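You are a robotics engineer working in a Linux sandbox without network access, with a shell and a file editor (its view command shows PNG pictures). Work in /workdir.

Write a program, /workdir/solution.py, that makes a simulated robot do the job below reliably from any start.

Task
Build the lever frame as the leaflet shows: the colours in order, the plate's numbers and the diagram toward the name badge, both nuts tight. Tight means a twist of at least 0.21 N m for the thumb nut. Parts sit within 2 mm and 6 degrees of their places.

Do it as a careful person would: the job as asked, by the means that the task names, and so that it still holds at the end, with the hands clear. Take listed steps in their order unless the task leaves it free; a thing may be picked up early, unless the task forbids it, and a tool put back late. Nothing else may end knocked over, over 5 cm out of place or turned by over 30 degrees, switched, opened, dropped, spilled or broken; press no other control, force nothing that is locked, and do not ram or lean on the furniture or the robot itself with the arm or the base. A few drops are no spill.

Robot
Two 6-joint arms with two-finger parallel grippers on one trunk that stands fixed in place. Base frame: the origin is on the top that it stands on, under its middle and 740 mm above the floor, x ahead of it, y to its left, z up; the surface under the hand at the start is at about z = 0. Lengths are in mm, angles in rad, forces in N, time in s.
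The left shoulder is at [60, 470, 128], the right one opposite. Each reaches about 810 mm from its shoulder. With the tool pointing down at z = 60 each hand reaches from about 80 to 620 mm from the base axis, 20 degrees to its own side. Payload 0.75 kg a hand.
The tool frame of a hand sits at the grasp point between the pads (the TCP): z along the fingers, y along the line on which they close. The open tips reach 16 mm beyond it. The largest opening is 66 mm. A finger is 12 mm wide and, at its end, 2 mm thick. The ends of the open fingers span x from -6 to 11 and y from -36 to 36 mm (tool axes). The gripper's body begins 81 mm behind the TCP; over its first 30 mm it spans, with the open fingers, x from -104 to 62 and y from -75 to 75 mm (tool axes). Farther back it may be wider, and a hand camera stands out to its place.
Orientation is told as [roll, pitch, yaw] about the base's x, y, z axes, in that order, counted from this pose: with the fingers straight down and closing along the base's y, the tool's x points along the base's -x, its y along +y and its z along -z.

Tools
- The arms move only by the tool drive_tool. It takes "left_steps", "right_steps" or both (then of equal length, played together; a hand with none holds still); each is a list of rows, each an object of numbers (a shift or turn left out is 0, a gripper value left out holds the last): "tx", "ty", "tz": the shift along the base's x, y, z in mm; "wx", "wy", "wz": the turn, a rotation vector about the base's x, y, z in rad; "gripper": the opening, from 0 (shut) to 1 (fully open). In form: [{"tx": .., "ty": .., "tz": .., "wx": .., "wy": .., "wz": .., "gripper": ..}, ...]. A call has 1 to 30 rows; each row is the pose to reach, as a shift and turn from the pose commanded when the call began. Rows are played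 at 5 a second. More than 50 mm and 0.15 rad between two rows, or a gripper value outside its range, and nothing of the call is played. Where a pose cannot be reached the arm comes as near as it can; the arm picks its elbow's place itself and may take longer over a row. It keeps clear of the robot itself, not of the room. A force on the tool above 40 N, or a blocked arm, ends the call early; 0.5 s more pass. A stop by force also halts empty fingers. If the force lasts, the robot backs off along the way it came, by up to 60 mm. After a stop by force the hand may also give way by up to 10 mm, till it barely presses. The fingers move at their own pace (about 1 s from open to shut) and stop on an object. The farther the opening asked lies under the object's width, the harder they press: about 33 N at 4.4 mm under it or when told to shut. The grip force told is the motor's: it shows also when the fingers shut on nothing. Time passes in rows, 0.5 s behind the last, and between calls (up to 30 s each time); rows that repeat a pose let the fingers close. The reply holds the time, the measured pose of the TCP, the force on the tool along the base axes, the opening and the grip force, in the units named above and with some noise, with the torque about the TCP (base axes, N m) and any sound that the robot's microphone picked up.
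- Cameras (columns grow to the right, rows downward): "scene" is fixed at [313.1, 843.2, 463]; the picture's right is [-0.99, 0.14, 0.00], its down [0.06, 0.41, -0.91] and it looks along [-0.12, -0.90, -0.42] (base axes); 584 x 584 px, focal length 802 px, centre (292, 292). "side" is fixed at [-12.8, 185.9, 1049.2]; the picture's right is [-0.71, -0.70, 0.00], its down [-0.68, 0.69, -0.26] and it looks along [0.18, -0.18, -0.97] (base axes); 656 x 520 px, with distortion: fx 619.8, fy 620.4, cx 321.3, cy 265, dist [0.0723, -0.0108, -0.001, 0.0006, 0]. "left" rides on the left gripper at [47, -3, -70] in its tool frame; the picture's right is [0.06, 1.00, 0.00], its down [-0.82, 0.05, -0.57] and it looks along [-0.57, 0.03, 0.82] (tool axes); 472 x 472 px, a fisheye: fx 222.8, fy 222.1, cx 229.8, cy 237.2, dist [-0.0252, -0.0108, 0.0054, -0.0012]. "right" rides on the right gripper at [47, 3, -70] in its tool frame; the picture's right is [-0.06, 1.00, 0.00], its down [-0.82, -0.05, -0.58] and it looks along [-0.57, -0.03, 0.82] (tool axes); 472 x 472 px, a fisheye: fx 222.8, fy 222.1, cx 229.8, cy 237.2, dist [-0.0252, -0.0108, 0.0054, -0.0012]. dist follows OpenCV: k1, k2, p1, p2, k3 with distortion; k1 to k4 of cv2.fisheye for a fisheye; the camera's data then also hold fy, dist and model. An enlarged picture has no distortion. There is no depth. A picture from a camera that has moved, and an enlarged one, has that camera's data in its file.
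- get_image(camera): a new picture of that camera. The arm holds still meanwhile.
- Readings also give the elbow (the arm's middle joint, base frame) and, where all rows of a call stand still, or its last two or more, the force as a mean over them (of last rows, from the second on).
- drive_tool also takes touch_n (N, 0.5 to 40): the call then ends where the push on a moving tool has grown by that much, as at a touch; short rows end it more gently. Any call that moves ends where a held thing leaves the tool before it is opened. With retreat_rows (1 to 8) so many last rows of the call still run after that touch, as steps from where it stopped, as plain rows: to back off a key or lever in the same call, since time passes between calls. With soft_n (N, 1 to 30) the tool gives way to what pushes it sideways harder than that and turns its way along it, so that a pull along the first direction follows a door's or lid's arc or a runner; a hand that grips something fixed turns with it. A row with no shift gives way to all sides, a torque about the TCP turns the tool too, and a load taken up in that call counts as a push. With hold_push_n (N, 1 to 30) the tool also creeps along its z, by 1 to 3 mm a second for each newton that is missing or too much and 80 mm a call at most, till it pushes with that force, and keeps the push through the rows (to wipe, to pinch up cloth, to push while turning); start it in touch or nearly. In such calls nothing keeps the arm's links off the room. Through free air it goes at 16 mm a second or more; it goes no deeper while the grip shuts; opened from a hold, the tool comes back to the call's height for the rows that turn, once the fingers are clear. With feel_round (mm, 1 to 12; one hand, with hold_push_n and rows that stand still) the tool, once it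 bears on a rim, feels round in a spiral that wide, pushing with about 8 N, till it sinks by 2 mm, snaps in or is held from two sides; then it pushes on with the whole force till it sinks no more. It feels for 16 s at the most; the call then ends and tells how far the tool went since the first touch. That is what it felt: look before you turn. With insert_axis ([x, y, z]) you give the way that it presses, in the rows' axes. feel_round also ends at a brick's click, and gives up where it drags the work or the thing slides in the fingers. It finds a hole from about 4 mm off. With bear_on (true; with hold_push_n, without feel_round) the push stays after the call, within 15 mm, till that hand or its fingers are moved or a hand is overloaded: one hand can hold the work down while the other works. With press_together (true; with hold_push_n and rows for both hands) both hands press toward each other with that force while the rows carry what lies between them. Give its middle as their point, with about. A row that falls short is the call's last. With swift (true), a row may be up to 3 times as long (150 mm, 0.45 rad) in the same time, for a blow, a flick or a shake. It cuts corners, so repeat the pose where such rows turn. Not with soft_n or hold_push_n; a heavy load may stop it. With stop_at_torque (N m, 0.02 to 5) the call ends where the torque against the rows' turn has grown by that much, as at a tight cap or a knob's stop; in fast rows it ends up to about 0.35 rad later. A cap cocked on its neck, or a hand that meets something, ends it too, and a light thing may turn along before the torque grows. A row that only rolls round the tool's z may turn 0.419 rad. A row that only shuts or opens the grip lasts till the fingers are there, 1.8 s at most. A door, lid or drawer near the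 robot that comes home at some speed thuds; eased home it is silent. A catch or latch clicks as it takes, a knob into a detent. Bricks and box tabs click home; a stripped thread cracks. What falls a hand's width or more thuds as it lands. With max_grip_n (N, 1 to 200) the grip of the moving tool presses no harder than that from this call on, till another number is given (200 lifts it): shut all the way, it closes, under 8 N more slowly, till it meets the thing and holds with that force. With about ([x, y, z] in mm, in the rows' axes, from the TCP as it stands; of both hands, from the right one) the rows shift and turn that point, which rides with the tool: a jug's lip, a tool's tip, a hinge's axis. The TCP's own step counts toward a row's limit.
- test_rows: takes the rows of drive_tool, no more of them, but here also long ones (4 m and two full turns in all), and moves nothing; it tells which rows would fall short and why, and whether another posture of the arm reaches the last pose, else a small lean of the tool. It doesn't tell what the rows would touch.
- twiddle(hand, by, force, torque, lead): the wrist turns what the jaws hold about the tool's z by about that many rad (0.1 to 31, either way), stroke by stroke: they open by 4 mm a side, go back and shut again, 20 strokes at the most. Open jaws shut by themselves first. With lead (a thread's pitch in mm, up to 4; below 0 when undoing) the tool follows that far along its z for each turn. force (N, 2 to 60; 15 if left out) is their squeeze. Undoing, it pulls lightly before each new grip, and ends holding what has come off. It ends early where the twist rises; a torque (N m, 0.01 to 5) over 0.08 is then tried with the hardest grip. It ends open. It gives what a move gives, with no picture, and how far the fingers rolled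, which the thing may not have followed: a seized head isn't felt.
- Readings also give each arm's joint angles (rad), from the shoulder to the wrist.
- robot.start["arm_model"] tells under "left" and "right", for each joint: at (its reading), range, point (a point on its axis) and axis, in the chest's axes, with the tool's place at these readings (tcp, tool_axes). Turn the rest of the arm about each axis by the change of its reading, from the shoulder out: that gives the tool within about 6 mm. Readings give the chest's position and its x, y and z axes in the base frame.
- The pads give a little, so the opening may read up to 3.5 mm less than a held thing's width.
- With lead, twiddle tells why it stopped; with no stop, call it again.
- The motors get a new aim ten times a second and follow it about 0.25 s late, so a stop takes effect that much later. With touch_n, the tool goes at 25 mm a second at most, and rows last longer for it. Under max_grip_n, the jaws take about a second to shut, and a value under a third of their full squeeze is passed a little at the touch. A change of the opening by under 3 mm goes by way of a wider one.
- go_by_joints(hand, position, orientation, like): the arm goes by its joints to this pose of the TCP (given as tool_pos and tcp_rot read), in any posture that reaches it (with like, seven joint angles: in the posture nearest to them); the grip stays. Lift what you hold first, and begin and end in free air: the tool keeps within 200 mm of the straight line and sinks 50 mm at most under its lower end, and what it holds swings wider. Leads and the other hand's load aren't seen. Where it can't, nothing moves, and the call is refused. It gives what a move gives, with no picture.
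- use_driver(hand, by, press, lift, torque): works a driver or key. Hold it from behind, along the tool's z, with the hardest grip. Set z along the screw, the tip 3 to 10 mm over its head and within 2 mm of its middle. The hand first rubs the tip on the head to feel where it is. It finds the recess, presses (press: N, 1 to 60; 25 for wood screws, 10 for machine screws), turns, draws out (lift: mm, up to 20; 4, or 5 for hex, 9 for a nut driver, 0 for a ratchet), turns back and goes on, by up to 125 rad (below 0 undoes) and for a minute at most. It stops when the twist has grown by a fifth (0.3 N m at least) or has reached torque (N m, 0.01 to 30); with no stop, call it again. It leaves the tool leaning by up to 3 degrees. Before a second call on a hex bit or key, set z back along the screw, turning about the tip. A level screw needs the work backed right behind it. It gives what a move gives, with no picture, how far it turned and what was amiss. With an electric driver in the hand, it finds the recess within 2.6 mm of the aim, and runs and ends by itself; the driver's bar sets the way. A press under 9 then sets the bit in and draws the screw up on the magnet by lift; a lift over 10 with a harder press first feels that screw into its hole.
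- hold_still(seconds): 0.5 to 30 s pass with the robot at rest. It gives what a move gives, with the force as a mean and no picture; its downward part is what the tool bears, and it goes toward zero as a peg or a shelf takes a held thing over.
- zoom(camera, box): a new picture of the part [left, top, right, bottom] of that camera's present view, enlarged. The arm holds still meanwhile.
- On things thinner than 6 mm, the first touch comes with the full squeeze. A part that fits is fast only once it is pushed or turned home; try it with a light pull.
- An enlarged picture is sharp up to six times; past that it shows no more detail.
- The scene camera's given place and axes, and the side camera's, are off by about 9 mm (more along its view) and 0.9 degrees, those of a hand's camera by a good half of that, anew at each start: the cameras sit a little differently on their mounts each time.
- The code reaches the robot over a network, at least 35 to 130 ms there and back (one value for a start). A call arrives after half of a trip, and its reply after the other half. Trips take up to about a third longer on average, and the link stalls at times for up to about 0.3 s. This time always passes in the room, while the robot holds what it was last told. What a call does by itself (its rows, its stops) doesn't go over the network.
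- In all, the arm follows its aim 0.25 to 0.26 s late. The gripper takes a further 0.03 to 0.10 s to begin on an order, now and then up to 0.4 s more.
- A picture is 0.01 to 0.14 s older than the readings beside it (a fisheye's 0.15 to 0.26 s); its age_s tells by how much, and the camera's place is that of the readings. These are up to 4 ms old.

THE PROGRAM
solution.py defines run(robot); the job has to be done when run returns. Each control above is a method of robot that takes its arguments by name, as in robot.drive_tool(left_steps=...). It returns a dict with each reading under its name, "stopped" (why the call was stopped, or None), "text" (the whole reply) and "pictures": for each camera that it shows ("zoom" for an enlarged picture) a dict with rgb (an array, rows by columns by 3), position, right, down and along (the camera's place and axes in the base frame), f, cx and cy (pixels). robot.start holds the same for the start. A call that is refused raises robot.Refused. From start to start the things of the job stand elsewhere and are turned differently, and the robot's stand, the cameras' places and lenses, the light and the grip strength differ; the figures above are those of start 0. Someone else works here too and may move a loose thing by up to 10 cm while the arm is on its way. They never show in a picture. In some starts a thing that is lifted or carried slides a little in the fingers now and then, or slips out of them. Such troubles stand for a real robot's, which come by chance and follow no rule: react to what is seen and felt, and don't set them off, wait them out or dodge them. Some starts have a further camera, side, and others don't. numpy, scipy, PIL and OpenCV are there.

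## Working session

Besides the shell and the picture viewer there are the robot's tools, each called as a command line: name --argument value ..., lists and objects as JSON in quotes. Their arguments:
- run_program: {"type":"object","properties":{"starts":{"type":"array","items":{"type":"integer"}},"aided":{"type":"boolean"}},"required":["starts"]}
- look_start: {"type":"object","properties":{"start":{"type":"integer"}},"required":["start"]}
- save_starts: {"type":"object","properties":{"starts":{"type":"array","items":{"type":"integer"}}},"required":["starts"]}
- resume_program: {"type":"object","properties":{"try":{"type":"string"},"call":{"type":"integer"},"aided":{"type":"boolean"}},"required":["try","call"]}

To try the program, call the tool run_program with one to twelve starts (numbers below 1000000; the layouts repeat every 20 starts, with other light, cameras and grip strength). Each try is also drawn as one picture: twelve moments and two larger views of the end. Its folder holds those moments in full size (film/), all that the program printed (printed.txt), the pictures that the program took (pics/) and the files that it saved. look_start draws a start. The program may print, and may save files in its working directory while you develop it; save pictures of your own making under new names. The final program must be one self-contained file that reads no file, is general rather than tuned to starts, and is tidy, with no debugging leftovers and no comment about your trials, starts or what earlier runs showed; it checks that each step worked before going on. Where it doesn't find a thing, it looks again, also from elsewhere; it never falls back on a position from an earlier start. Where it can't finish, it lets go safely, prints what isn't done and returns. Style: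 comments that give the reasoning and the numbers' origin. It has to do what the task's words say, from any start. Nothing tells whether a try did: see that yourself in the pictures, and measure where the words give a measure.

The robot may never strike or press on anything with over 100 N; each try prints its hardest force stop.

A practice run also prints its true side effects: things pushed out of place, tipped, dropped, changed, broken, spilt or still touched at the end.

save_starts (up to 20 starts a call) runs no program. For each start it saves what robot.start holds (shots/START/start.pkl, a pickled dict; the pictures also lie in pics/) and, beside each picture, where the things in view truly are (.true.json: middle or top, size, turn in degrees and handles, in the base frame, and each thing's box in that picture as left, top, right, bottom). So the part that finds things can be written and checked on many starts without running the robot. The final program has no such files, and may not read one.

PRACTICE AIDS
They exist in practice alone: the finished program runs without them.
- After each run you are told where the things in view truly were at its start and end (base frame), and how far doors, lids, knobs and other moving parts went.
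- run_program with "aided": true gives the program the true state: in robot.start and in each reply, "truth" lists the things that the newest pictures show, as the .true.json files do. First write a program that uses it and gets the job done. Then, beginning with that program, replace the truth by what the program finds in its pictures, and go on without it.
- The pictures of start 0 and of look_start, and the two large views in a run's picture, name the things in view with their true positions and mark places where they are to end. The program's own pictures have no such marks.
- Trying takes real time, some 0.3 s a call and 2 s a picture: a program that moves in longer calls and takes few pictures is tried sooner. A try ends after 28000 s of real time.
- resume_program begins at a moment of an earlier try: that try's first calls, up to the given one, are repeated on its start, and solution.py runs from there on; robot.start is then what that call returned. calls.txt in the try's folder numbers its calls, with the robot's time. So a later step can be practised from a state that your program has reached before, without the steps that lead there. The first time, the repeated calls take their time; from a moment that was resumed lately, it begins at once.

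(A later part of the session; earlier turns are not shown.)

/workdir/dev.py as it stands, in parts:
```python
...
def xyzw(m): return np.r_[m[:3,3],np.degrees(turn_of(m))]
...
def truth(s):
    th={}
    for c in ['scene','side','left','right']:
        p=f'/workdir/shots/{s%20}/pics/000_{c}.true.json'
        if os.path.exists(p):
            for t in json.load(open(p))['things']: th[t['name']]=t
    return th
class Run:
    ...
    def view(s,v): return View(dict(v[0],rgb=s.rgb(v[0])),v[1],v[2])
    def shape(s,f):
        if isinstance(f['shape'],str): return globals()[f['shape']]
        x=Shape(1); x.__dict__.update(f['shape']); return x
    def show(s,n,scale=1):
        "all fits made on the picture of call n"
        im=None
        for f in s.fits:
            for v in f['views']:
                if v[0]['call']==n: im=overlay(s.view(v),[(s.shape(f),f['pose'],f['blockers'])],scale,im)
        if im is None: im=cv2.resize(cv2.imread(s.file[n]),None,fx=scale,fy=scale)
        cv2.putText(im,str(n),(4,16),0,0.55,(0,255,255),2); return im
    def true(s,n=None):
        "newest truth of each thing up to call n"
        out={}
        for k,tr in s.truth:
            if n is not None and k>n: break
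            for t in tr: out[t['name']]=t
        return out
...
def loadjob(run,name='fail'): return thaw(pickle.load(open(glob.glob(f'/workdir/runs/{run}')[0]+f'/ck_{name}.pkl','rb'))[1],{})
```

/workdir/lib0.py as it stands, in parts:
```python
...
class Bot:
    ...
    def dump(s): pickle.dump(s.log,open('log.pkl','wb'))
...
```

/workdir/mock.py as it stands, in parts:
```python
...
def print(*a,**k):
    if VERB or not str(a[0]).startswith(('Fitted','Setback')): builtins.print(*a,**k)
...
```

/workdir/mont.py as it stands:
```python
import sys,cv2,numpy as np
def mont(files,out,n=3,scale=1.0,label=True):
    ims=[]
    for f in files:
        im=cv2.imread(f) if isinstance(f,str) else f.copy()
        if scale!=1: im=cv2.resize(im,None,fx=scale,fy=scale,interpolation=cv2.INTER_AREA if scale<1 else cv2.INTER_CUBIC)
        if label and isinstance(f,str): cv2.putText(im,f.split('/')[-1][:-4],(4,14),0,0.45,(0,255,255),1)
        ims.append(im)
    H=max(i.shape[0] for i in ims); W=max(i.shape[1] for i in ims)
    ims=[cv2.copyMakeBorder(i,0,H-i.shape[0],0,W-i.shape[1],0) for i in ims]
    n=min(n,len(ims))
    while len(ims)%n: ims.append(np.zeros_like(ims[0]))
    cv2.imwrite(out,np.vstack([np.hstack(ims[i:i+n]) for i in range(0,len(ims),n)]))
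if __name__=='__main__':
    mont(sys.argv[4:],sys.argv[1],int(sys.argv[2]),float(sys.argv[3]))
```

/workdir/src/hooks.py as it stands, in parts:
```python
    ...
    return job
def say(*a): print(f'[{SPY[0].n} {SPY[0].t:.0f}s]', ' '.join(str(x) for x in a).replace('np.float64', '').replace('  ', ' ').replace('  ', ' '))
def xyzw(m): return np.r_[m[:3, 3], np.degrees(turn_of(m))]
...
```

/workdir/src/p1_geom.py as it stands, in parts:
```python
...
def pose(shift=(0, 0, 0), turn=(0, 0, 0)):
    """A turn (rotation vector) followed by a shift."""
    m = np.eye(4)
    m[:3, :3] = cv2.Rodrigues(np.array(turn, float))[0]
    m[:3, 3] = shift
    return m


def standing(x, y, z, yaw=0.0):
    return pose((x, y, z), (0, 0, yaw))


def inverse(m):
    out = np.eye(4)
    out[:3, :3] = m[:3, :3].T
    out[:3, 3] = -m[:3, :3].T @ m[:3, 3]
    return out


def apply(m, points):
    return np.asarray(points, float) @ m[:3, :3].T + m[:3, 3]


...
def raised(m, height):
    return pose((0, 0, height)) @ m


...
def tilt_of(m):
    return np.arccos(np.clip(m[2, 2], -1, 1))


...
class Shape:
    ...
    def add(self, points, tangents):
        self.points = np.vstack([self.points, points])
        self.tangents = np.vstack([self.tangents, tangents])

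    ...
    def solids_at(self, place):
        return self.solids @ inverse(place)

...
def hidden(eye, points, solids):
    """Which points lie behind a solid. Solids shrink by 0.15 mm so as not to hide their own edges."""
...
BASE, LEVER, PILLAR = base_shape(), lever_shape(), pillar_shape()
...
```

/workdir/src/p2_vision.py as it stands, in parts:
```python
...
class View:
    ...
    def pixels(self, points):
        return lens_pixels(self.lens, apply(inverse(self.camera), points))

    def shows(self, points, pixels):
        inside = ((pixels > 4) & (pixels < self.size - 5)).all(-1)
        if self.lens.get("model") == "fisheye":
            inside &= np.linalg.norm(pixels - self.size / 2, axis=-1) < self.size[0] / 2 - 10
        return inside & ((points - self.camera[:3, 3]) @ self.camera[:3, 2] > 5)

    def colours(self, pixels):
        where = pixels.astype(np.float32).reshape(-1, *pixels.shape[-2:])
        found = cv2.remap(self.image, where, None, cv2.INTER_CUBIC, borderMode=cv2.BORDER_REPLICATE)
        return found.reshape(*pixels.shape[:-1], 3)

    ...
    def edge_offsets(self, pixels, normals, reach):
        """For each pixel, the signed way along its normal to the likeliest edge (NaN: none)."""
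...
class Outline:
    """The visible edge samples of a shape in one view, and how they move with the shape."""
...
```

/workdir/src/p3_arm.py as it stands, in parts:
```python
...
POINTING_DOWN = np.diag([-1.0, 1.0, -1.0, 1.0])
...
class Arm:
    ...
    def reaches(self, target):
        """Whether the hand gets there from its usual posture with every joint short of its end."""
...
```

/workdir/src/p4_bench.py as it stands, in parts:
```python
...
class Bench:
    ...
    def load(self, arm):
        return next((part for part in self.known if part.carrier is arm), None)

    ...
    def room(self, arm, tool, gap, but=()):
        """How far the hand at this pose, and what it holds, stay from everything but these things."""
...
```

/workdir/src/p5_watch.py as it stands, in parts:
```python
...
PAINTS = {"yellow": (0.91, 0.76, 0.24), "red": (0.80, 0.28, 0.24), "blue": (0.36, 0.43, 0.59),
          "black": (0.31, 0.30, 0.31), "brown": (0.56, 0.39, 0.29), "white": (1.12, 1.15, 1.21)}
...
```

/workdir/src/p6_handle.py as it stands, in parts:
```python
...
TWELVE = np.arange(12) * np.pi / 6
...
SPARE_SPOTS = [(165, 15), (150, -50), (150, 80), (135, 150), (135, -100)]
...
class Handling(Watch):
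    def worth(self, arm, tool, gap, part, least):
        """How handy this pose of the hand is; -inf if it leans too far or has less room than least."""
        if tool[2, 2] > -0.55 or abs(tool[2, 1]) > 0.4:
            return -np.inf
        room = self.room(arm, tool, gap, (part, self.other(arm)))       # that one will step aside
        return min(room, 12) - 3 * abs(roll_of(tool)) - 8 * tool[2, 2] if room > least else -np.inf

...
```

View /workdir/v/a.png

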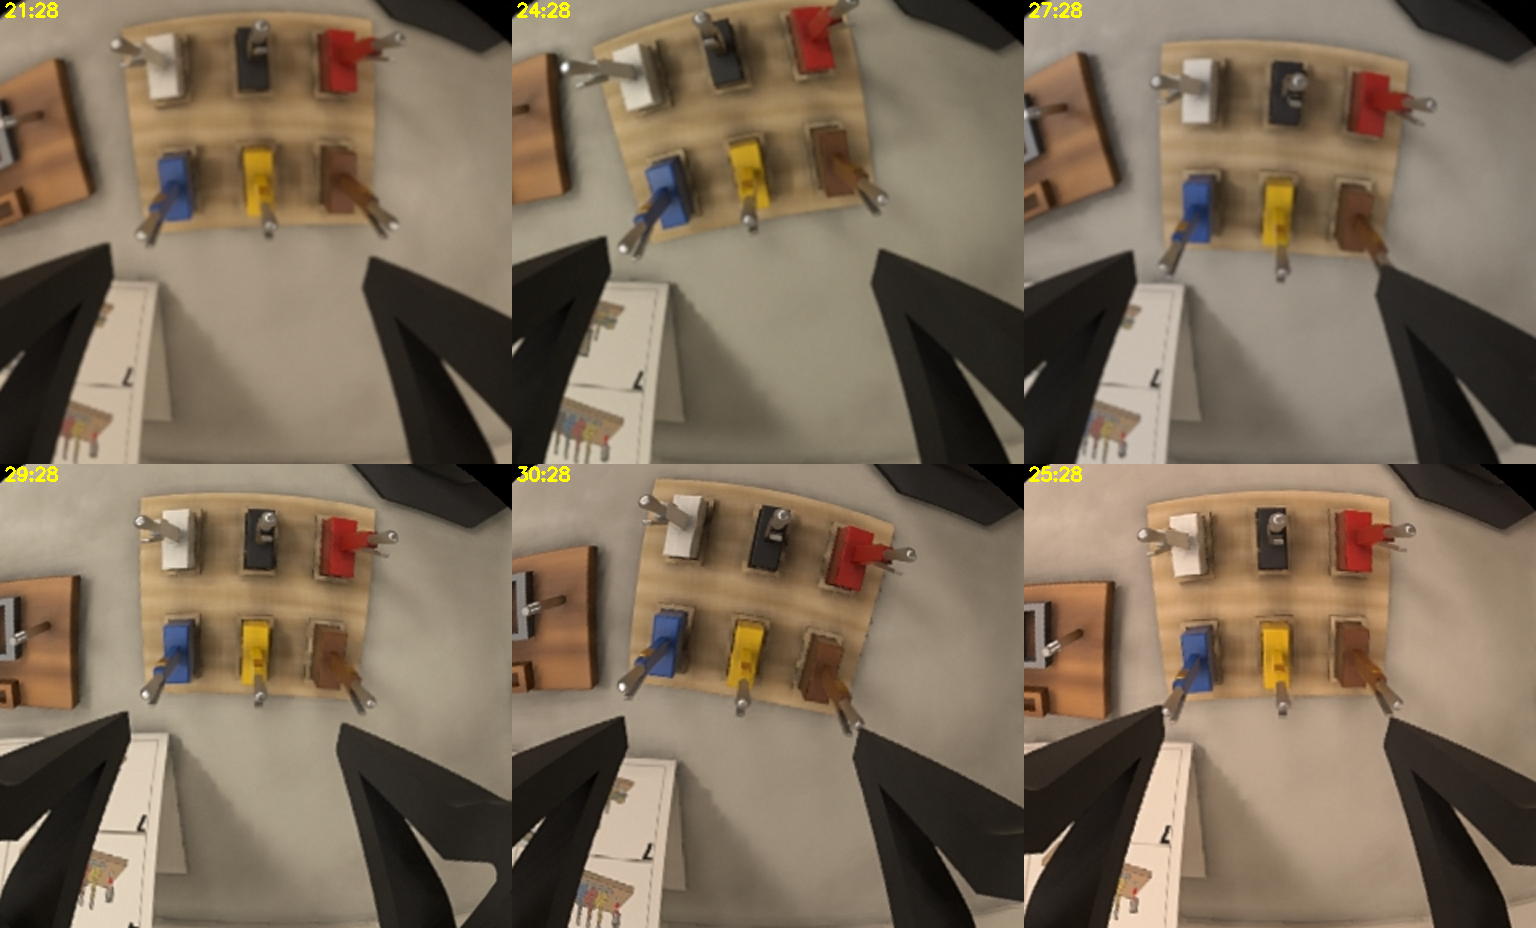

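```bash
cd /workdir && sed -n '/STEP set_nut/,/TROUBLE/p' runs/028_start20/printed.txt | awk '/ s /{printf "%s/%s ",$4,$5;next} / t /{printf "T%s:%s/%s ",$4,$5,$6;next} /nut z/{print "\n"$0;next} /TROUBLE/{exit}' | cut -c1-330
```

```text
0.06/29.2 0.01/27.8 0.03/27.7 0.06/27.6 0.05/27.5 0.01/27.7 0.02/27.3 0.01/27.6 0.04/27.6 0.01/27.6 
[379 585s] nut z 64.0
0.01/27.5 0.03/27.5 0.01/27.3 0.02/27.5 -0.02/27.4 0.04/27.2 0.02/27.4 0.01/27.5 0.04/27.6 0.04/27.6 
[403 647s] nut z 62.4
0.03/27.5 0.02/27.5 0.02/27.3 0.03/27.0 0.03/27.3 0.06/27.5 0.04/27.2 0.03/27.6 0.03/27.5 0.0/27.3 
[429 713s] nut z 60.8
0.01/27.4 0.06/27.5 0.01/27.0 0.06/27.4 0.01/27.3 0.04/27.0 0.04/27.3 0.04/27.5 0.02/27.2 0.02/27.7 
[453 776s] nut z 59.3
-0.01/27.7 0.0/27.5 -0.03/27.1 0.03/27.3 0.08/27.3 0.07/27.3 0.06/27.5 0.1/27.5 -0.03/28.0 0.02/28.0 
[478 843s] nut z 58.1
-0.01/27.6 -0.02/28.2 0.04/28.9 0.1/29.0 0.02/28.9 0.0/28.6 -0.02/28.8 0.04/28.5 0.04/28.4 0.04/28.5 
[503 910s] nut z 57.3
0.01/28.5 0.07/29.3 0.08/29.0 0.11/29.4 0.02/29.0 -0.03/28.5 0.03/28.7 0.01/28.9 0.08/29.0 0.06/28.7 
[527 977s] nut z 58.3
0.08/28.9 0.04/28.9 0.05/28.6 0.08/29.0 0.08/29.1 0.07/28.8 0.08/29.0 0.06/29.3 0.01/29.0 0.1/28.8 
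[552 1045s] nut z 58.2
0.08/29.3 0.1/28.9 0.06/29.2 0.06/29.0 0.04/29.1 0.03/29.2 0.02/29.2 0.09/29.1 0.06/29.1 0.03/29.2 
[581 1118s] nut z 58.1
0.1/29.2 0.04/29.1 0.12/29.2 0.09/29.4 0.08/29.3 0.03/29.4 0.1/29.1 0.08/29.0 0.05/29.4 0.1/29.2 
[605 1186s] nut z 58.0
0.09/27.5 0.1/29.3 0.09/29.1 0.02/29.1 0.08/29.0 0.08/29.2 0.05/29.3 0.04/29.4 0.07/28.1 0.07/29.2 
[630 1256s] nut z 58.4
0.05/27.8 0.12/29.1 0.13/29.3 
[639 1277s] nut z 58.1
T640:t/1278.4 
```

```bash
cd /workdir && awk '/Fitted: the left nut/{f=1} f' runs/028_start29/printed.txt | awk '/ s /{printf "%s/%s ",$4,$5;next} / t /{printf "T%s:%s/%s ",$4,$5,$6;next} /nut z/{print "\n"$0;next} /TROUBLE/{print "TROUBLE"} /Fitted: the right/{exit}' | cut -c1-330
```

```text
0.01/28.4 0.04/27.1 0.03/27.2 0.01/27.1 0.03/27.1 0.02/27.2 -0.01/28.5 0.07/29.6 0.01/27.5 0.05/27.4 
[677 1280s] nut z 63.6
0.05/27.1 0.03/27.4 0.0/27.0 -0.04/27.1 -0.07/27.3 0.01/29.4 0.03/29.0 0.03/27.2 -0.02/29.0 0.06/29.6 
[702 1344s] nut z 62.2
0.04/27.3 0.02/27.4 -0.02/28.5 0.01/29.0 0.07/28.7 0.05/27.2 0.01/29.1 0.02/29.4 0.01/27.4 0.01/27.4 
[726 1406s] nut z 59.9
0.0/29.0 0.02/29.8 -0.02/27.5 0.0/27.2 0.0/29.1 0.04/29.3 0.04/27.3 0.02/28.8 0.03/29.6 0.08/27.7 
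[750 1469s] nut z 58.0
0.07/28.7 -0.05/28.9 -0.04/28.7 0.02/28.8 0.03/28.6 0.03/29.0 0.06/29.0 0.03/28.8 0.02/28.9 0.03/29.1 
[775 1532s] nut z 58.0
0.01/28.8 0.04/29.0 0.01/29.0 -0.07/28.7 0.03/29.0 0.08/29.2 0.06/29.0 0.03/29.1 0.07/29.4 0.08/29.2 
[799 1594s] nut z 58.4
0.02/29.2 0.04/29.4 -0.01/29.2 0.02/29.5 0.03/29.4 0.05/29.3 0.02/29.1 0.04/29.0 0.06/29.1 0.09/29.2 
[826 1661s] nut z 58.3
0.06/29.1 0.09/29.4 0.02/29.3 0.04/29.4 0.04/29.4 0.1/29.0 0.03/29.2 0.04/29.7 0.1/29.5 0.06/29.2 
[850 1724s] nut z 58.4
0.06/29.2 0.03/28.9 0.07/29.5 0.06/29.5 0.07/29.3 0.05/29.1 0.04/29.0 0.09/29.3 0.1/29.2 0.02/29.3 
[875 1792s] nut z 58.4
0.07/29.0 0.05/29.3 0.05/29.1 0.04/29.6 0.07/29.1 0.05/29.1 0.11/29.2 0.07/29.3 0.1/29.4 0.08/29.0 
[899 1859s] nut z 58.4
0.08/29.1 0.07/28.9 0.03/29.4 0.04/29.1 0.07/29.3 0.07/29.5 0.1/29.7 0.08/29.4 0.12/29.4 0.08/29.6 
[923 1926s] nut z 58.4
0.06/29.2 0.04/29.2 0.06/29.1 0.08/29.3 0.09/29.5 0.1/29.3 0.12/29.3 0.1/29.3 0.08/29.4 0.13/29.3 
[948 1992s] nut z 57.9
T949:t/1994.0 TROUBLE
0.03/29.6 0.01/29.0 0.09/29.1 0.07/29.0 0.07/29.4 0.12/29.0 0.06/29.2 0.05/29.2 0.08/29.3 0.07/29.2 
[987 2084s] nut z 58.4
0.13/28.6 0.09/29.4 0.11/29.3 0.08/29.4 0.02/29.1 0.1/29.3 0.06/29.7 0.12/29.3 0.08/28.4 0.1/28.4 
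[1013 2152s] nut z 58.3
0.14/29.2 0.07/29.4 0.16/29.1 
[1025 2176s] nut z 58.7
T30:0.03/28.3 T27:0.39/28.3 T24:0.28/28.6 T21:0.31/28.8 T19:0.36/29.0 T16:0.32/29.0 T13:0.22/29.0 T10:0.19/29.0 T7:0.13/28.6 T4:0.09/28.7 T1:0.03/27.9 T-2:-0.09/27.2 T-4:0.09/27.1 T-7:0.27/26.9 T-10:0.42/27.1 T-13:0.51/26.9 T1049:t/2199.0 
```

```bash
cd /workdir && python3 - <<'E'
import re,numpy as np
for s in (20,23,25,26,28,29):
    txt=open(f'runs/028_start{s}/printed.txt').read()
    for part in txt.split('STEP set_nut')[1:]:
        part=part.split('STEP')[0]
        S=[float(x) for x in re.findall(r'\]\s+s (\S+) ',part)]; T=re.findall(r'\]\s+t (\S+) (\S+) (\S+) ',part); Z=re.findall(r'nut z (\S+)',part)
        print(s,'idle %.3f sd %.3f'%(np.mean(S[:25]),np.std(S[:25])),'n',len(S),'z',' '.join(Z[:7]),'| T',len(T),' '.join(t[1] for t in T[-7:]),'gap',T[-1][2])
E
python3 - <<'E'
import sys; sys.path.insert(0,'/workdir')
from dev import *
r=Run('028_start31')
print(open(r.dir+'/printed.txt').read().split('STEP set_lever blue')[1].split('TROUBLE there')[0][-2600:])
E
```

```text
20 idle 0.025 sd 0.018 n 170 z 64.0 62.4 60.8 59.3 58.1 57.3 58.3 | T 3 -0.03 0.34 0.47 gap 28.3
20 idle 0.049 sd 0.028 n 41 z 64.1 62.5 60.4 58.4 58.4 | T 4 -0.02 0.24 0.38 0.39 gap 27.0
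23 idle 0.042 sd 0.029 n 47 z 63.6 61.9 60.3 58.5 57.6 | T 5 -0.01 0.16 0.3 0.4 0.46 gap 27.1
23 idle 0.038 sd 0.024 n 43 z 63.6 62.0 60.9 58.4 58.1 | T 5 -0.08 0.06 0.21 0.39 0.46 gap 26.9
25 idle 0.069 sd 0.027 n 48 z 64.3 61.9 60.9 58.8 57.4 | T 6 0.05 0.24 0.32 0.35 0.36 0.49 gap 27.0
25 idle 0.041 sd 0.018 n 48 z 63.4 62.1 60.5 59.2 57.9 | T 4 -0.02 0.24 0.38 0.4 gap 27.0
26 idle 0.031 sd 0.027 n 48 z 63.3 61.5 59.9 58.4 57.6 | T 4 -0.08 0.18 0.32 0.4 gap 26.8
26 idle 0.023 sd 0.023 n 103 z 63.3 61.9 60.4 58.8 57.9 57.8 58.2 | T 15 0.02 -0.04 -0.16 0.11 0.25 0.42 0.43 gap 27.5
28 idle 0.046 sd 0.024 n 47 z 64.0 62.2 60.8 59.0 57.9 | T 4 0.01 0.32 0.34 0.4 gap 27.0
28 idle 0.026 sd 0.028 n 37 z 63.2 61.0 59.3 57.8 | T 5 -0.03 -0.05 0.15 0.36 0.41 gap 27.0
29 idle 0.056 sd 0.027 n 56 z 64.1 62.5 60.9 59.4 58.0 58.0 | T 13 0.03 0.04 -0.07 0.01 0.21 0.4 0.43 gap 26.9
29 idle 0.018 sd 0.032 n 143 z 63.6 62.2 59.9 58.0 58.0 58.4 58.3 | T 16 0.09 0.03 -0.09 0.09 0.27 0.42 0.51 gap 26.9
 lever
[100 153s] check blue lever 0.88 [ 0.3 -1.6 0.7 -0. -0. -0.1]
[102 157s] gap 5.0 [-0.7 0.2 1.4 -0.1 -0.1 0.3]
Setback: the left arm: stopped in row 10 (left hand): the held thing left the tool; the commanded pose is now the measured one
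checkpoint trouble105 call 106 t 165.4
[106 165s] TROUBLE the left arm: stopped in row 10 (left hand): the held thing left the tool; the commanded pose is now the measured one ('thought', array([201., 112., 70., -1., -3., -89.]), 'true', [([323.0, 275.0, 86.0], -90.0, 0), ([131.0, 247.0, 9.0], -176.0, 90)], 'base', [([300.0, 46.0, 36.0], -89.0, 0)])
[114 174s]   turned 0.72
[114 174s]  spot lever 0 0.81 52 -> 0.67 43 [278. 61. 3. -0. 0. -89.]
[115 174s]   turned 0.83
[115 174s]  spot lever 0 0.85 47 -> 0.78 42 [279. 32. 3. -1. 0. -89.]
[116 174s]   turned 0.71
[116 174s]  spot lever 0 0.73 52 -> 0.64 43 [280. -27. 2. -0. 0. -89.]
[119 178s]   turned 0.65
[119 178s]  spot lever 0 0.72 52 -> 0.62 42 [277. 61. 3. -0. 0. -89.]
[120 178s]   turned 0.5
[120 178s]  spot lever 0 0.61 68 -> 0.54 58 [224. 247. 10. -0. -0. -90.]
[121 178s]   turned 0.25
[121 178s]  spot lever 0 0.69 26 -> 0.36 10 [320. 121. -6. 0. 0. -76.]
[122 178s]   turned 0.69
[122 178s]  spot lever 1 0.88 132 -> 0.88 134 [195. 249. 13. 1. -94. -0.]
[123 178s]   turned 0.68
[123 178s]  spot lever 1 0.92 40 -> 0.68 28 [ 334. -30. 49. -1. -106. -126.]
[124 178s]   turned 0.58
[124 178s]  spot lever 1 0.72 39 -> 0.72 28 [ 338. -23. 44. -1. -107. -127.]
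[125 178s]   turned 0.57
[125 178s]  spot lever 1 0.66 38 -> 0.57 27 [373. -61. 33. -65. 86. 46.]
[126 178s]   turned 0.37
[126 178s]  spot lever 1 0.66 30 -> 0.64 28 [372. -64. 30. -98. 15. -7.]
[127 178s]   turned 0.39
[127 178s]  spot lever 1 0.58 45 -> 0.42 24 [368. -45. 33. -92. -54. -90.]
[127 178s] FOUND blue lever [195.3 249. 13.2 1.4 -94.5 -0.1]
[130 215s]  wide 0.65 0.79
[130 215s] check blue lever 0.79 [-5.3 2.2 -0.2 2.4 5.5 0.9]
[133 220s] gap 9.9 [-0.4 -0.5 -0.5 -0.1 -0.3 -0.3]
Setback: there is no room to put the blue lever down
checkpoint trouble135 call 136 t 224.1
[136 224s] 
```

```bash
cd /workdir && cat > t30.py <<'E'
from dev import *
import collections
NM={'LEVER':'signal','PILLAR':'pillar','NUT':'nut','PLATE':'plate','DIAGRAM':'diagram'}
rows=collections.defaultdict(list)
for s in range(20,32):
    r=Run(f'028_start{s}'); P=open(r.dir+'/printed.txt').read()
    import re
    calls={int(m) for m in re.findall(r'\[(\d+) \d+s\]\s+spot ',P)}
    things=[t for c in ['scene','side','left','right'] if os.path.exists(p:=f'shots/{s%20}/pics/000_{c}.true.json') for t in json.load(open(p))['things']]
    done=set()
    for i,f in enumerate(r.fits):
        n=f['views'][0][0]['call']
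        if n in calls and n not in done and f['shape'] in NM:
            done.add(n); sh=globals()[f['shape']]; c=apply(f['pose'],(0,0,sh.hull[:,2].max()/2))
            cand=things+[t for k,tr in r.truth if n-3<=k<=n+1 for t in tr]
            cand=[t for t in cand if NM[f['shape']] in t['name']]
            d=[np.linalg.norm((c-t['centre'])*[1,1,.5])+ 100*(abs(np.degrees(tilt_of(f['pose']))-t['tilt'])>20) for t in cand]
            rows[f['shape']].append((min(d),f['support'],f['count'],s,n,i,np.degrees(tilt_of(f['pose'])),f['pose'][2,3]))
pickle.dump(rows,open('/tmp/rows.pkl','wb'))
for k,v in rows.items():
    v=np.array(v); t=v[v[:,0]<14]; f=v[v[:,0]>25]
    print(k,'true',len(t),'support',np.percentile(t[:,1],[0,2,10,25,50]),'count',np.percentile(t[:,2],[0,10,50]).round(),'| false',len(f), np.percentile(f[:,1],[50,90,97,100]) if len(f) else '')
    if k in('LEVER','PILLAR','NUT'):
        f=f[np.argsort(-f[:,1])][:14]; print('  worst false',[(round(a[1],2),int(a[2]),int(a[3]),int(a[4]),int(a[6]),int(a[7])) for a in f.tolist()])
        t=t[np.argsort(t[:,1])][:8]; print('  worst true',[(round(a[1],2),int(a[2]),int(a[3]),int(a[4]),int(a[6]),int(a[7])) for a in t.tolist()])
E
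python3 t30.py
```

```text
LEVER true 385 support [0.23 0.44 0.68 0.76 0.83] count [14. 49. 73.] | false 774 [0.58 0.78 0.82 0.99]
  worst false [(0.99, 11, 24, 985, 0, 5), (0.92, 65, 24, 613, 1, 45), (0.92, 42, 24, 328, 2, 2), (0.9, 43, 24, 1055, 2, 2), (0.9, 44, 24, 876, 2, 3), (0.89, 53, 21, 125, 0, -1), (0.88, 40, 27, 91, 102, 29), (0.88, 53, 27, 125, 0, 0), (0.87, 41, 24, 869, 0, 2), (0.86, 47, 27, 123, 0, 0), (0.86, 60, 24, 815, 0, 3), (0.86, 45, 21, 126, 0, 0), (0.85, 43, 24, 164, 2, 5), (0.84, 53, 24, 493, 0, 0)]
  worst true [(0.23, 15, 24, 599, 0, 11), (0.32, 27, 29, 52, 0, 10), (0.33, 13, 24, 401, 0, 7), (0.38, 25, 24, 257, 0, 4), (0.39, 24, 24, 803, 0, 0), (0.41, 33, 24, 782, 0, 2), (0.42, 38, 27, 96, 0, 4), (0.42, 30, 25, 35, 0, 10)]
DIAGRAM true 11 support [0.88 0.88 0.88 0.89 0.9 ] count [162. 163. 166.] | false 12 [0.55 0.72 0.73 0.74]
PLATE true 11 support [0.84 0.84 0.85 0.86 0.89] count [222. 225. 233.] | false 22 [0.67 0.69 0.69 0.69]
PILLAR true 24 support [0.67 0.68 0.71 0.75 0.76] count [47. 50. 54.] | false 22 [0.18 0.26 0.28 0.29]
  worst false [(0.29, 20, 21, 138, 0, 7), (0.28, 19, 26, 48, 0, 4), (0.27, 19, 23, 47, 0, 7), (0.26, 18, 25, 75, 0, 3), (0.26, 18, 20, 47, 0, 5), (0.25, 17, 29, 104, 0, 6), (0.25, 17, 28, 48, 0, 1), (0.22, 15, 25, 76, 0, 5), (0.21, 14, 30, 87, 0, 3), (0.19, 14, 27, 138, 0, 7), (0.19, 12, 27, 137, 0, 4), (0.17, 4, 30, 88, 0, 2), (0.15, 7, 29, 342, 0, 0), (0.15, 10, 29, 341, 0, 10)]
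  worst true [(0.67, 47, 29, 340, 0, -3), (0.7, 49, 27, 136, 0, 5), (0.71, 49, 26, 46, 0, 2), (0.72, 50, 29, 101, 0, 2), (0.73, 51, 29, 103, 0, 2), (0.74, 52, 29, 102, 0, 3), (0.75, 53, 30, 85, 0, 5), (0.75, 53, 23, 45, 0, 6)]
NUT true 28 support [0.6  0.61 0.61 0.68 0.76] count [52. 56. 62.] | false 28 [0.21 0.45 0.5  0.51]
  worst false [(0.51, 7, 22, 52, 0, 7), (0.49, 7, 30, 92, 0, 8), (0.48, 6, 21, 143, 0, 7), (0.44, 3, 20, 57, 0, 5), (0.39, 8, 30, 91, 0, 7), (0.35, 3, 23, 50, 0, 9), (0.34, 8, 27, 141, 0, 7), (0.33, 5, 29, 113, 0, 3), (0.32, 9, 25, 80, 0, 4), (0.31, 7, 31, 51, 0, 6), (0.29, 8, 31, 52, 0, 6), (0.26, 5, 29, 112, 0, 3), (0.25, 11, 23, 51, 0, 1), (0.22, 6, 27, 145, 0, 8)]
  worst true [(0.6, 53, 29, 105, 0, -2), (0.61, 52, 27, 139, 0, 2), (0.61, 56, 30, 89, 0, 1), (0.62, 56, 20, 49, 0, 3), (0.62, 56, 26, 50, 0, 5), (0.65, 57, 21, 140, 0, 1), (0.68, 64, 28, 49, 0, 3), (0.68, 62, 31, 49, 0, 5)]
```

```bash
cd /workdir && cat > t31.py <<'E'
from dev import *
rows=pickle.load(open('/tmp/rows.pkl','rb'))['LEVER']
runs={s:Run(f'028_start{s}') for s in range(20,32)}
out=[]; cache={}
for d,sup,cnt,s,n,i,tilt,z in rows:
    if sup<0.62 or 14<=d<=25: continue
    r=runs[s]; f=r.fits[i]
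    wide=[l for l in r.looks if l['n']<n and l['view'][0].get('model')=='fisheye'][-1]
    key=(s,wide['n'])
    if key not in cache:
        cache.clear(); v=r.view(wide['view']); light=v.image.sum(2); lo,hi=np.percentile(light,(70,92)); cache[key]=v,np.median(v.image[(light>lo)&(light<hi)],0)
    v,white=cache[key]; place=f['pose']
    block=[(x,y,z) for x in(-5,0,5) for y in np.linspace(-17,17,6) for z in(17,29)]; stem=[(0,-2,z) for z in np.arange(40,86,5)]
    sp=apply(place,block+stem); px=v.pixels(sp)
    sol=np.concatenate([LEVER.solids_at(place)[2:],f['blockers'],v.blockers]); ok=v.shows(sp,px)&~hidden(v.camera[:3,3],sp,sol)
    col=v.colours(px).clip(0)/white
    tr=truth(s); name=min((k for k in tr if 'signal' in k),key=lambda k:np.linalg.norm(place[:2,3]-tr[k]['centre'][:2])).split()[0] if d<14 else None
    if s==31 and n>110 and d<14: name='blue'
    out.append(dict(name=name,col=col,ok=ok,s=s,n=n,sup=sup,cnt=cnt,wide=wide['n'],place=place,white=white,tilt=tilt,blockers=f['blockers']))
pickle.dump(out,open('/tmp/paint.pkl','wb'))
for nm in PAINTS:
    m=np.array([np.median(o['col'][o['ok']],0) for o in out if o['name']==nm and o['ok'].sum()>5]); L=np.log(m+.06)
    print(nm,len(m),np.median(m,0),'bright sd %.2f'%L.mean(1).std(),'range',np.percentile(L.mean(1)-np.median(L.mean(1)),[0,100]),'hue sd',(L-L.mean(1,keepdims=True)).std(0))
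E
python3 t31.py
```

```text
yellow 24 [0.98 0.79 0.2 ] bright sd 0.12 range [-0.46  0.15] hue sd [0.08 0.09 0.17]
red 17 [0.8  0.25 0.22] bright sd 0.06 range [-0.2   0.08] hue sd [0.06 0.05 0.02]
blue 35 [0.34 0.42 0.7 ] bright sd 0.21 range [-0.33  0.44] hue sd [0.1  0.02 0.09]
black 21 [0.29 0.29 0.3 ] bright sd 0.05 range [-0.1   0.06] hue sd [0.03 0.01 0.03]
brown 161 [0.52 0.36 0.25] bright sd 0.09 range [-0.15  0.19] hue sd [0.05 0.01 0.06]
white 32 [0.92 0.92 0.91] bright sd 0.17 range [-0.36  0.18] hue sd [0.02 0.01 0.03]
```

```bash
cd /workdir && cat > t32.py <<'E'
from dev import *
out=pickle.load(open('/tmp/paint.pkl','rb'))
P={"yellow":(0.98,0.79,0.2),"red":(0.8,0.25,0.22),"blue":(0.33,0.42,0.7),"black":(0.29,0.29,0.3),"brown":(0.52,0.36,0.25),"white":(1.0,1.0,1.0)}
def purity(col):
    res={}
    for k,p in P.items():
        d=np.log((col+.06)/np.add(p,.06)); b=d.mean(1); h=np.linalg.norm(d-b[:,None],axis=1)
        res[k]=np.mean((h/HT[k])**2+(b/0.45)**2<1)
    k=max(res,key=res.get); return k,res[k]
HT=dict(yellow=.3,red=.25,blue=.25,black=.12,brown=.14,white=.1)
T=[];F=[]
for o in out:
    if o['ok'].sum()<12: k,p=None,0
    else: k,p=purity(o['col'][o['ok']])
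    sol=o['blockers']; core=apply(o['place'],0.8*LEVER.hull+0.2*LEVER.hull.mean(0)); ins=(sol[...,:3]@core.T+sol[...,3:]<0).all(1).any(0).mean()
    (T if o['name'] else F).append((o['name'],k,round(p,2),round(float(o['sup']),2),int(o['cnt']),int(o['ok'].sum()),o['s'],o['n'],round(float(ins),2),int(o['tilt']),int(o['place'][2,3])))
print('true',len(T),'wrong name',[t for t in T if t[0]!=t[1]][:12])
print('purity pct',np.percentile([t[2] for t in T],[0,5,10,25,50]))
print('first view',sorted([(t[2],t[3],t[0],t[6]) for t in T if t[7]<=36])[:12])
print('false',len(F)); 
for t in sorted([f for f in F if f[8]<0.1 and f[3]>.68],key=lambda t:-t[2])[:24]: print(t)
E
python3 t32.py | sed 's/np.float64//g'
```

```text
true 369 wrong name [('white', None, 0, 0.88, 55, 0, 21, 42, 0.42, 1, 10), ('blue', None, 0, 0.86, 71, 0, 21, 53, 0.58, 2, 7), ('yellow', None, 0, 0.85, 46, 0, 21, 54, 0.32, 1, 4), ('yellow', None, 0, 0.76, 47, 10, 21, 55, 0.38, 1, 5), ('white', None, 0, 0.77, 49, 9, 21, 56, 0.3, 3, 10), ('red', None, 0, 0.82, 51, 0, 21, 65, 0.47, 2, 7), ('red', None, 0, 0.81, 51, 0, 21, 66, 0.4, 2, 7), ('red', None, 0, 0.93, 44, 0, 21, 73, 0.58, 1, 3), ('yellow', None, 0, 0.92, 28, 0, 21, 81, 0.47, 0, 2), ('blue', None, 0, 0.95, 79, 0, 21, 84, 0.57, 0, 6), ('yellow', None, 0, 0.87, 79, 0, 21, 85, 0.35, 4, 6), ('yellow', None, 0, 0.91, 50, 11, 21, 97, 0.48, 3, 0)]
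purity pct [0.   0.   0.   0.   0.64]
first view [((0.35), 0.86, 'yellow', 31), ((0.57), 0.83, 'blue', 31), ((0.59), 0.83, 'blue', 23), ((0.59), 0.84, 'black', 20), ((0.61), 0.84, 'white', 24), ((0.63), 0.73, 'yellow', 22), ((0.65), 0.85, 'brown', 21), ((0.65), 0.87, 'yellow', 26), ((0.65), 1.0, 'black', 23), ((0.67), 0.73, 'red', 21), ((0.67), 0.85, 'black', 24), ((0.68), 0.96, 'black', 28)]
false 338
(None, 'white', (0.91), 0.72, 80, 46, 24, 197, 0.0, 8, 14)
(None, 'white', (0.89), 0.7, 76, 45, 24, 199, 0.0, 8, 15)
(None, 'white', (0.86), 0.73, 79, 44, 24, 380, 0.0, 9, 25)
(None, 'white', (0.81), 0.7, 40, 26, 24, 249, 0.0, 8, 7)
(None, 'white', (0.81), 0.74, 46, 31, 29, 76, 0.0, 17, 16)
(None, 'white', (0.79), 0.7, 38, 29, 24, 251, 0.0, 90, 24)
(None, 'white', (0.79), 0.69, 42, 33, 24, 798, 0.0, 7, 2)
(None, 'white', (0.78), 0.74, 55, 46, 24, 722, 0.0, 0, 17)
(None, 'white', (0.76), 0.69, 42, 33, 24, 799, 0.0, 5, 1)
(None, 'white', (0.75), 0.74, 37, 20, 29, 75, 0.0, 17, 21)
(None, 'white', (0.73), 0.71, 61, 45, 24, 1086, 0.0, 7, 24)
(None, 'white', (0.72), 0.75, 56, 46, 24, 723, 0.0, 1, 16)
(None, 'white', (0.72), 0.7, 59, 43, 24, 906, 0.0, 8, 19)
(None, 'white', (0.7), 0.72, 53, 46, 24, 358, 0.0, 2, 17)
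(None, 'white', (0.67), 0.73, 51, 45, 24, 359, 0.0, 3, 15)
(None, 'white', (0.67), 0.74, 54, 46, 24, 539, 0.0, 1, 21)
(None, 'white', (0.66), 0.81, 55, 32, 29, 80, 0.0, 11, 21)
(None, 'white', (0.65), 0.73, 54, 46, 24, 540, 0.0, 0, 21)
(None, 'white', (0.65), 0.72, 56, 34, 24, 1087, 0.0, 9, 25)
(None, 'white', (0.62), 0.8, 61, 32, 24, 1088, 0.0, 8, 9)
(None, 'white', (0.56), 0.71, 48, 32, 24, 904, 0.0, 7, 19)
(None, 'white', (0.54), 0.75, 55, 46, 24, 1085, 0.0, 0, 34)
(None, 'white', (0.42), 0.7, 54, 24, 24, 269, 0.0, 66, 25)
(None, 'black', (0.38), 0.74, 54, 37, 24, 523, 0.0, 11, 2)
```

```bash
cd /workdir && python3 - <<'E'
from dev import *
r=Run('028_start31'); ims=[]
def fitto(im,h=420): return cv2.resize(im,None,fx=h/max(im.shape[:2]),fy=h/max(im.shape[:2]),interpolation=cv2.INTER_AREA)
for n in (118,122,130):
    n=n if n in r.file else n-1
    ims.append(fitto(cv2.imread(r.file[n])))
ims.append(fitto(r.show(130,2)))
r=Run('028_start24')
for n in (197,380,722,1088): ims.append(fitto(r.show(n,1)))
mont(ims,'v/a.png',4)
E
```

```text
(no output)
```

View /workdir/v/a.png

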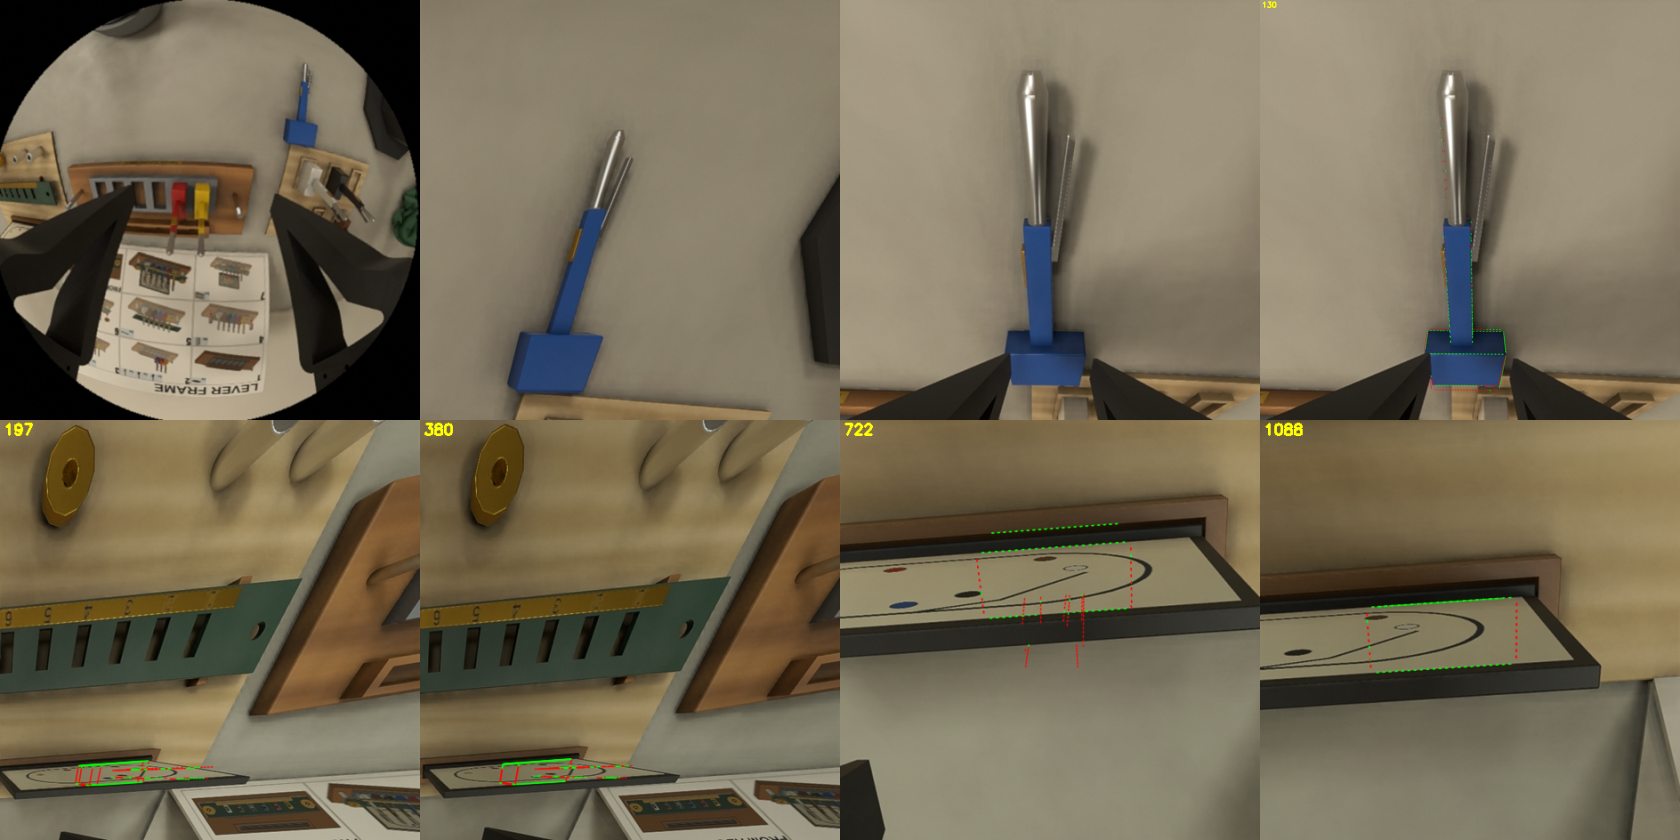

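```bash
cd /workdir && cat > t33.py <<'E'
from dev import *
import scipy.linalg as sl
rows=pickle.load(open('/tmp/rows.pkl','rb')); runs={s:Run(f'028_start{s}') for s in range(20,32)}
paint={(o['s'],o['n']):o for o in pickle.load(open('/tmp/paint.pkl','rb'))}
P={"yellow":(0.98,0.79,0.2),"red":(0.8,0.25,0.22),"blue":(0.33,0.42,0.7),"black":(0.29,0.29,0.3),"brown":(0.52,0.36,0.25),"white":(1.0,1.0,1.0)}
def name(col):
    m=np.median(col,0); res={}
    for k,p in P.items():
        d=np.log((m+.06)/np.add(p,.06)); res[k]=np.linalg.norm(d-0.7*d.mean())
    o=sorted(res,key=res.get); return o[0],res[o[0]],res[o[1]]
for k,v in rows.items():
    T=[];F=[]
    for d,sup,cnt,s,n,i,tilt,z in v:
        if sup<0.55 or 14<=d<=25: continue
        r=runs[s]; f=r.fits[i]; sh=globals()[k]
        sol=f['blockers']; core=apply(f['pose'],0.8*sh.hull+0.2*sh.hull.mean(0)); ins=(sol[...,:3]@core.T+sol[...,3:]<0).all(1).any(0).mean()
        if ins>0.1: continue
        nm=None
        if k=='LEVER':
            o=paint.get((s,n))
            if not o or o['ok'].sum()<12: continue
            nm=name(o['col'][o['ok']])
        vw=r.view(f['views'][0]); ol=Outline(vw,sh,f['pose'],f['blockers']); off=vw.edge_offsets(ol.pixels,ol.normals,2); m=np.nan_to_num(np.exp(-(off/1.2)**2))
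        w=sl.eigh(ol.normals.T*(m*ol.weights)@ol.normals,ol.normals.T*ol.weights@ol.normals+1e-6*np.eye(2),eigvals_only=True)[0]
        (T if d<14 else F).append((round(float(w),2),round(float(sup),2),int(cnt),s,n,int(tilt),int(z))+((o['name'],nm[0],round(float(nm[1]),2),round(float(nm[2]),2)) if nm else ()))
    print(k,'true',len(T),np.percentile([t[0] for t in T],[0,5,10,25,50])); print('  ',sorted(T)[:5])
    if k=='LEVER': print('  misnamed',[t for t in T if t[7]!=t[8]],'dist',np.percentile([t[9] for t in T],[50,90,97,100]),'second',np.percentile([t[10] for t in T],[0,3,10])); F=[f for f in F if f[9]<0.25]
    print('  false',len(F),sorted(F)[::-1][:9])
E
python3 t33.py
```

```text
LEVER true 240 [0.47 0.58 0.62 0.71 0.81]
   [(0.47, 0.7, 79, 27, 69, 2, 8, 'brown', 'brown', 0.06, 0.46), (0.48, 0.72, 74, 24, 430, 3, 0, 'brown', 'brown', 0.06, 0.47), (0.49, 0.73, 75, 24, 795, 3, -1, 'brown', 'brown', 0.06, 0.47), (0.52, 0.67, 60, 24, 56, 5, 20, 'blue', 'blue', 0.19, 0.41), (0.52, 0.72, 81, 27, 68, 1, 6, 'brown', 'brown', 0.06, 0.46)]
  misnamed [] dist [0.06 0.14 0.18 0.38] second [0.32 0.35 0.37]
  false 95 [(0.85, 0.92, 65, 24, 613, 1, 45, None, 'white', 0.21, 0.51), (0.77, 0.8, 61, 24, 124, 4, -11, None, 'white', 0.23, 0.46), (0.75, 0.78, 54, 24, 1033, 5, 25, None, 'white', 0.24, 0.45), (0.6, 0.77, 58, 24, 704, 15, 1, None, 'black', 0.16, 0.33), (0.6, 0.66, 54, 24, 902, 0, 9, None, 'black', 0.22, 0.41), (0.56, 0.74, 53, 24, 705, 2, 5, None, 'black', 0.16, 0.32), (0.54, 0.78, 45, 24, 996, 0, 4, None, 'white', 0.23, 0.47), (0.53, 0.86, 60, 24, 815, 0, 3, None, 'white', 0.24, 0.47), (0.52, 0.83, 67, 24, 631, 0, 4, None, 'white', 0.23, 0.47)]
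DIAGRAM true 11 [0.86 0.86 0.87 0.88 0.89]
   [(0.86, 0.88, 162, 31, 39, 0, 7), (0.87, 0.88, 161, 22, 39, 0, 7), (0.88, 0.9, 165, 20, 39, 0, 6), (0.88, 0.9, 165, 27, 129, 0, 6), (0.89, 0.89, 164, 28, 39, 0, 7)]
  false 6 [(0.24, 0.74, 111, 23, 40, 0, 7), (0.17, 0.68, 111, 28, 41, 0, 7), (0.15, 0.72, 101, 31, 40, 0, 7), (0.11, 0.61, 110, 22, 41, 0, 7), (0.09, 0.65, 120, 31, 41, 0, 7), (0.06, 0.71, 71, 20, 41, 0, 6)]
PLATE true 11 [0.81 0.81 0.82 0.82 0.86]
   [(0.81, 0.84, 222, 29, 98, 0, 17), (0.82, 0.85, 230, 20, 42, 0, 18), (0.82, 0.86, 226, 27, 132, 0, 17), (0.82, 0.87, 225, 26, 42, 0, 19), (0.85, 0.89, 233, 23, 42, 0, 18)]
  false 22 [(0.67, 0.69, 179, 26, 43, 0, 19), (0.64, 0.69, 180, 28, 43, 0, 18), (0.63, 0.69, 184, 31, 44, 0, 18), (0.62, 0.68, 179, 30, 84, 0, 17), (0.62, 0.68, 176, 21, 135, 0, 18), (0.62, 0.68, 175, 21, 134, 0, 18), (0.62, 0.67, 179, 30, 83, 0, 18), (0.62, 0.67, 179, 22, 43, 0, 18), (0.62, 0.65, 168, 26, 44, 0, 19)]
PILLAR true 24 [0.54 0.58 0.6  0.66 0.68]
   [(0.54, 0.7, 49, 27, 136, 0, 5), (0.58, 0.72, 50, 29, 101, 0, 2), (0.59, 0.67, 47, 29, 340, 0, -3), (0.61, 0.71, 49, 26, 46, 0, 2), (0.65, 0.76, 53, 20, 45, 0, 4)]
  false 0 []
NUT true 28 [0.52 0.55 0.56 0.62 0.7 ]
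   [(0.52, 0.61, 56, 30, 89, 0, 1), (0.55, 0.61, 52, 27, 139, 0, 2), (0.56, 0.6, 53, 29, 105, 0, -2), (0.56, 0.62, 56, 20, 49, 0, 3), (0.56, 0.71, 62, 30, 95, 0, 6)]
  false 0 []
```

```bash
cd /workdir && cat > t34.py <<'E'
from dev import *
job=loadjob('028_start31','trouble135')
class Rb:
    def test_rows(s,**k): return dict(text='')
for a in job.arms: a.robot=Rb()
arm=job.left; part=job.load(arm); grasp=inverse(part.local)
print('grasp',xyzw(grasp@POINTING_DOWN),'axes',grasp[:3,:3].round(2),'tool now',xyzw(arm.pose@POINTING_DOWN))
for spot in SPARE_SPOTS:
    o=[]
    for yaw in TWELVE:
        place=standing(*spot,0,yaw); t=raised(place@grasp,8)
        o.append((round(job.worth(arm,t,arm.gap+16,None,7),1),round(job.room(arm,t,arm.gap+16,(job.right,))),int(arm.reaches(place@grasp))))
    print(spot,[tuple(map(float,x)) for x in o])
E
python3 t34.py | sed 's/\.0\b//g'
```

```text
grasp [12.23 -2.04 54.78  0.31 71.35  0.18] axes [[-0.32  0.   -0.95]
 [-0.01  1.    0.  ]
 [ 0.95  0.01 -0.32]] tool now [140.74 245.05  53.35   0.49 -17.68   3.67]
(165, 15) [(-inf, -24, 1), (-inf, -24, 1), (-inf, -24, 1), (-inf, -24, 1), (-inf, -24, 0), (-inf, -37, 0), (-inf, -40, 1), (-inf, -39, 1), (-inf, -24, 0), (-inf, -24, 0), (-inf, -24, 0), (-inf, -24, 0)]
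(150, -50) [(-inf, -24, 0), (-inf, -24, 1), (-inf, -24, 1), (-inf, -24, 1), (-inf, -30, 0), (-inf, -48, 1), (-inf, -39, 1), (-inf, -24, 0), (-inf, -24, 0), (-inf, -24, 0), (-inf, -24, 0), (-inf, -24, 0)]
(150, 80) [(-inf, -24, 1), (-inf, -24, 1), (-inf, -24, 1), (-inf, -24, 1), (-inf, -24, 0), (-inf, -24, 0), (-inf, -39, 1), (-inf, -35, 1), (-inf, -41, 0), (-inf, -24, 0), (-inf, -24, 0), (-inf, -24, 0)]
(135, 150) [(-inf, -24, 1), (-inf, -24, 1), (-inf, -24, 1), (-inf, -24, 1), (-inf, -24, 0), (-inf, -24, 0), (-inf, -24, 1), (-inf, -28, 1), (-inf, -46, 1), (-inf, -24, 0), (-inf, -24, 0), (-inf, -24, 1)]
(135, -100) [(-inf, -24, 0), (-inf, -24, 1), (-inf, -24, 1), (-inf, -24, 1), (-inf, -39, 0), (-inf, -41, 1), (-inf, -32, 0), (-inf, -24, 0), (-inf, -24, 0), (-inf, -24, 0), (-inf, -24, 0), (-inf, -24, 0)]
```

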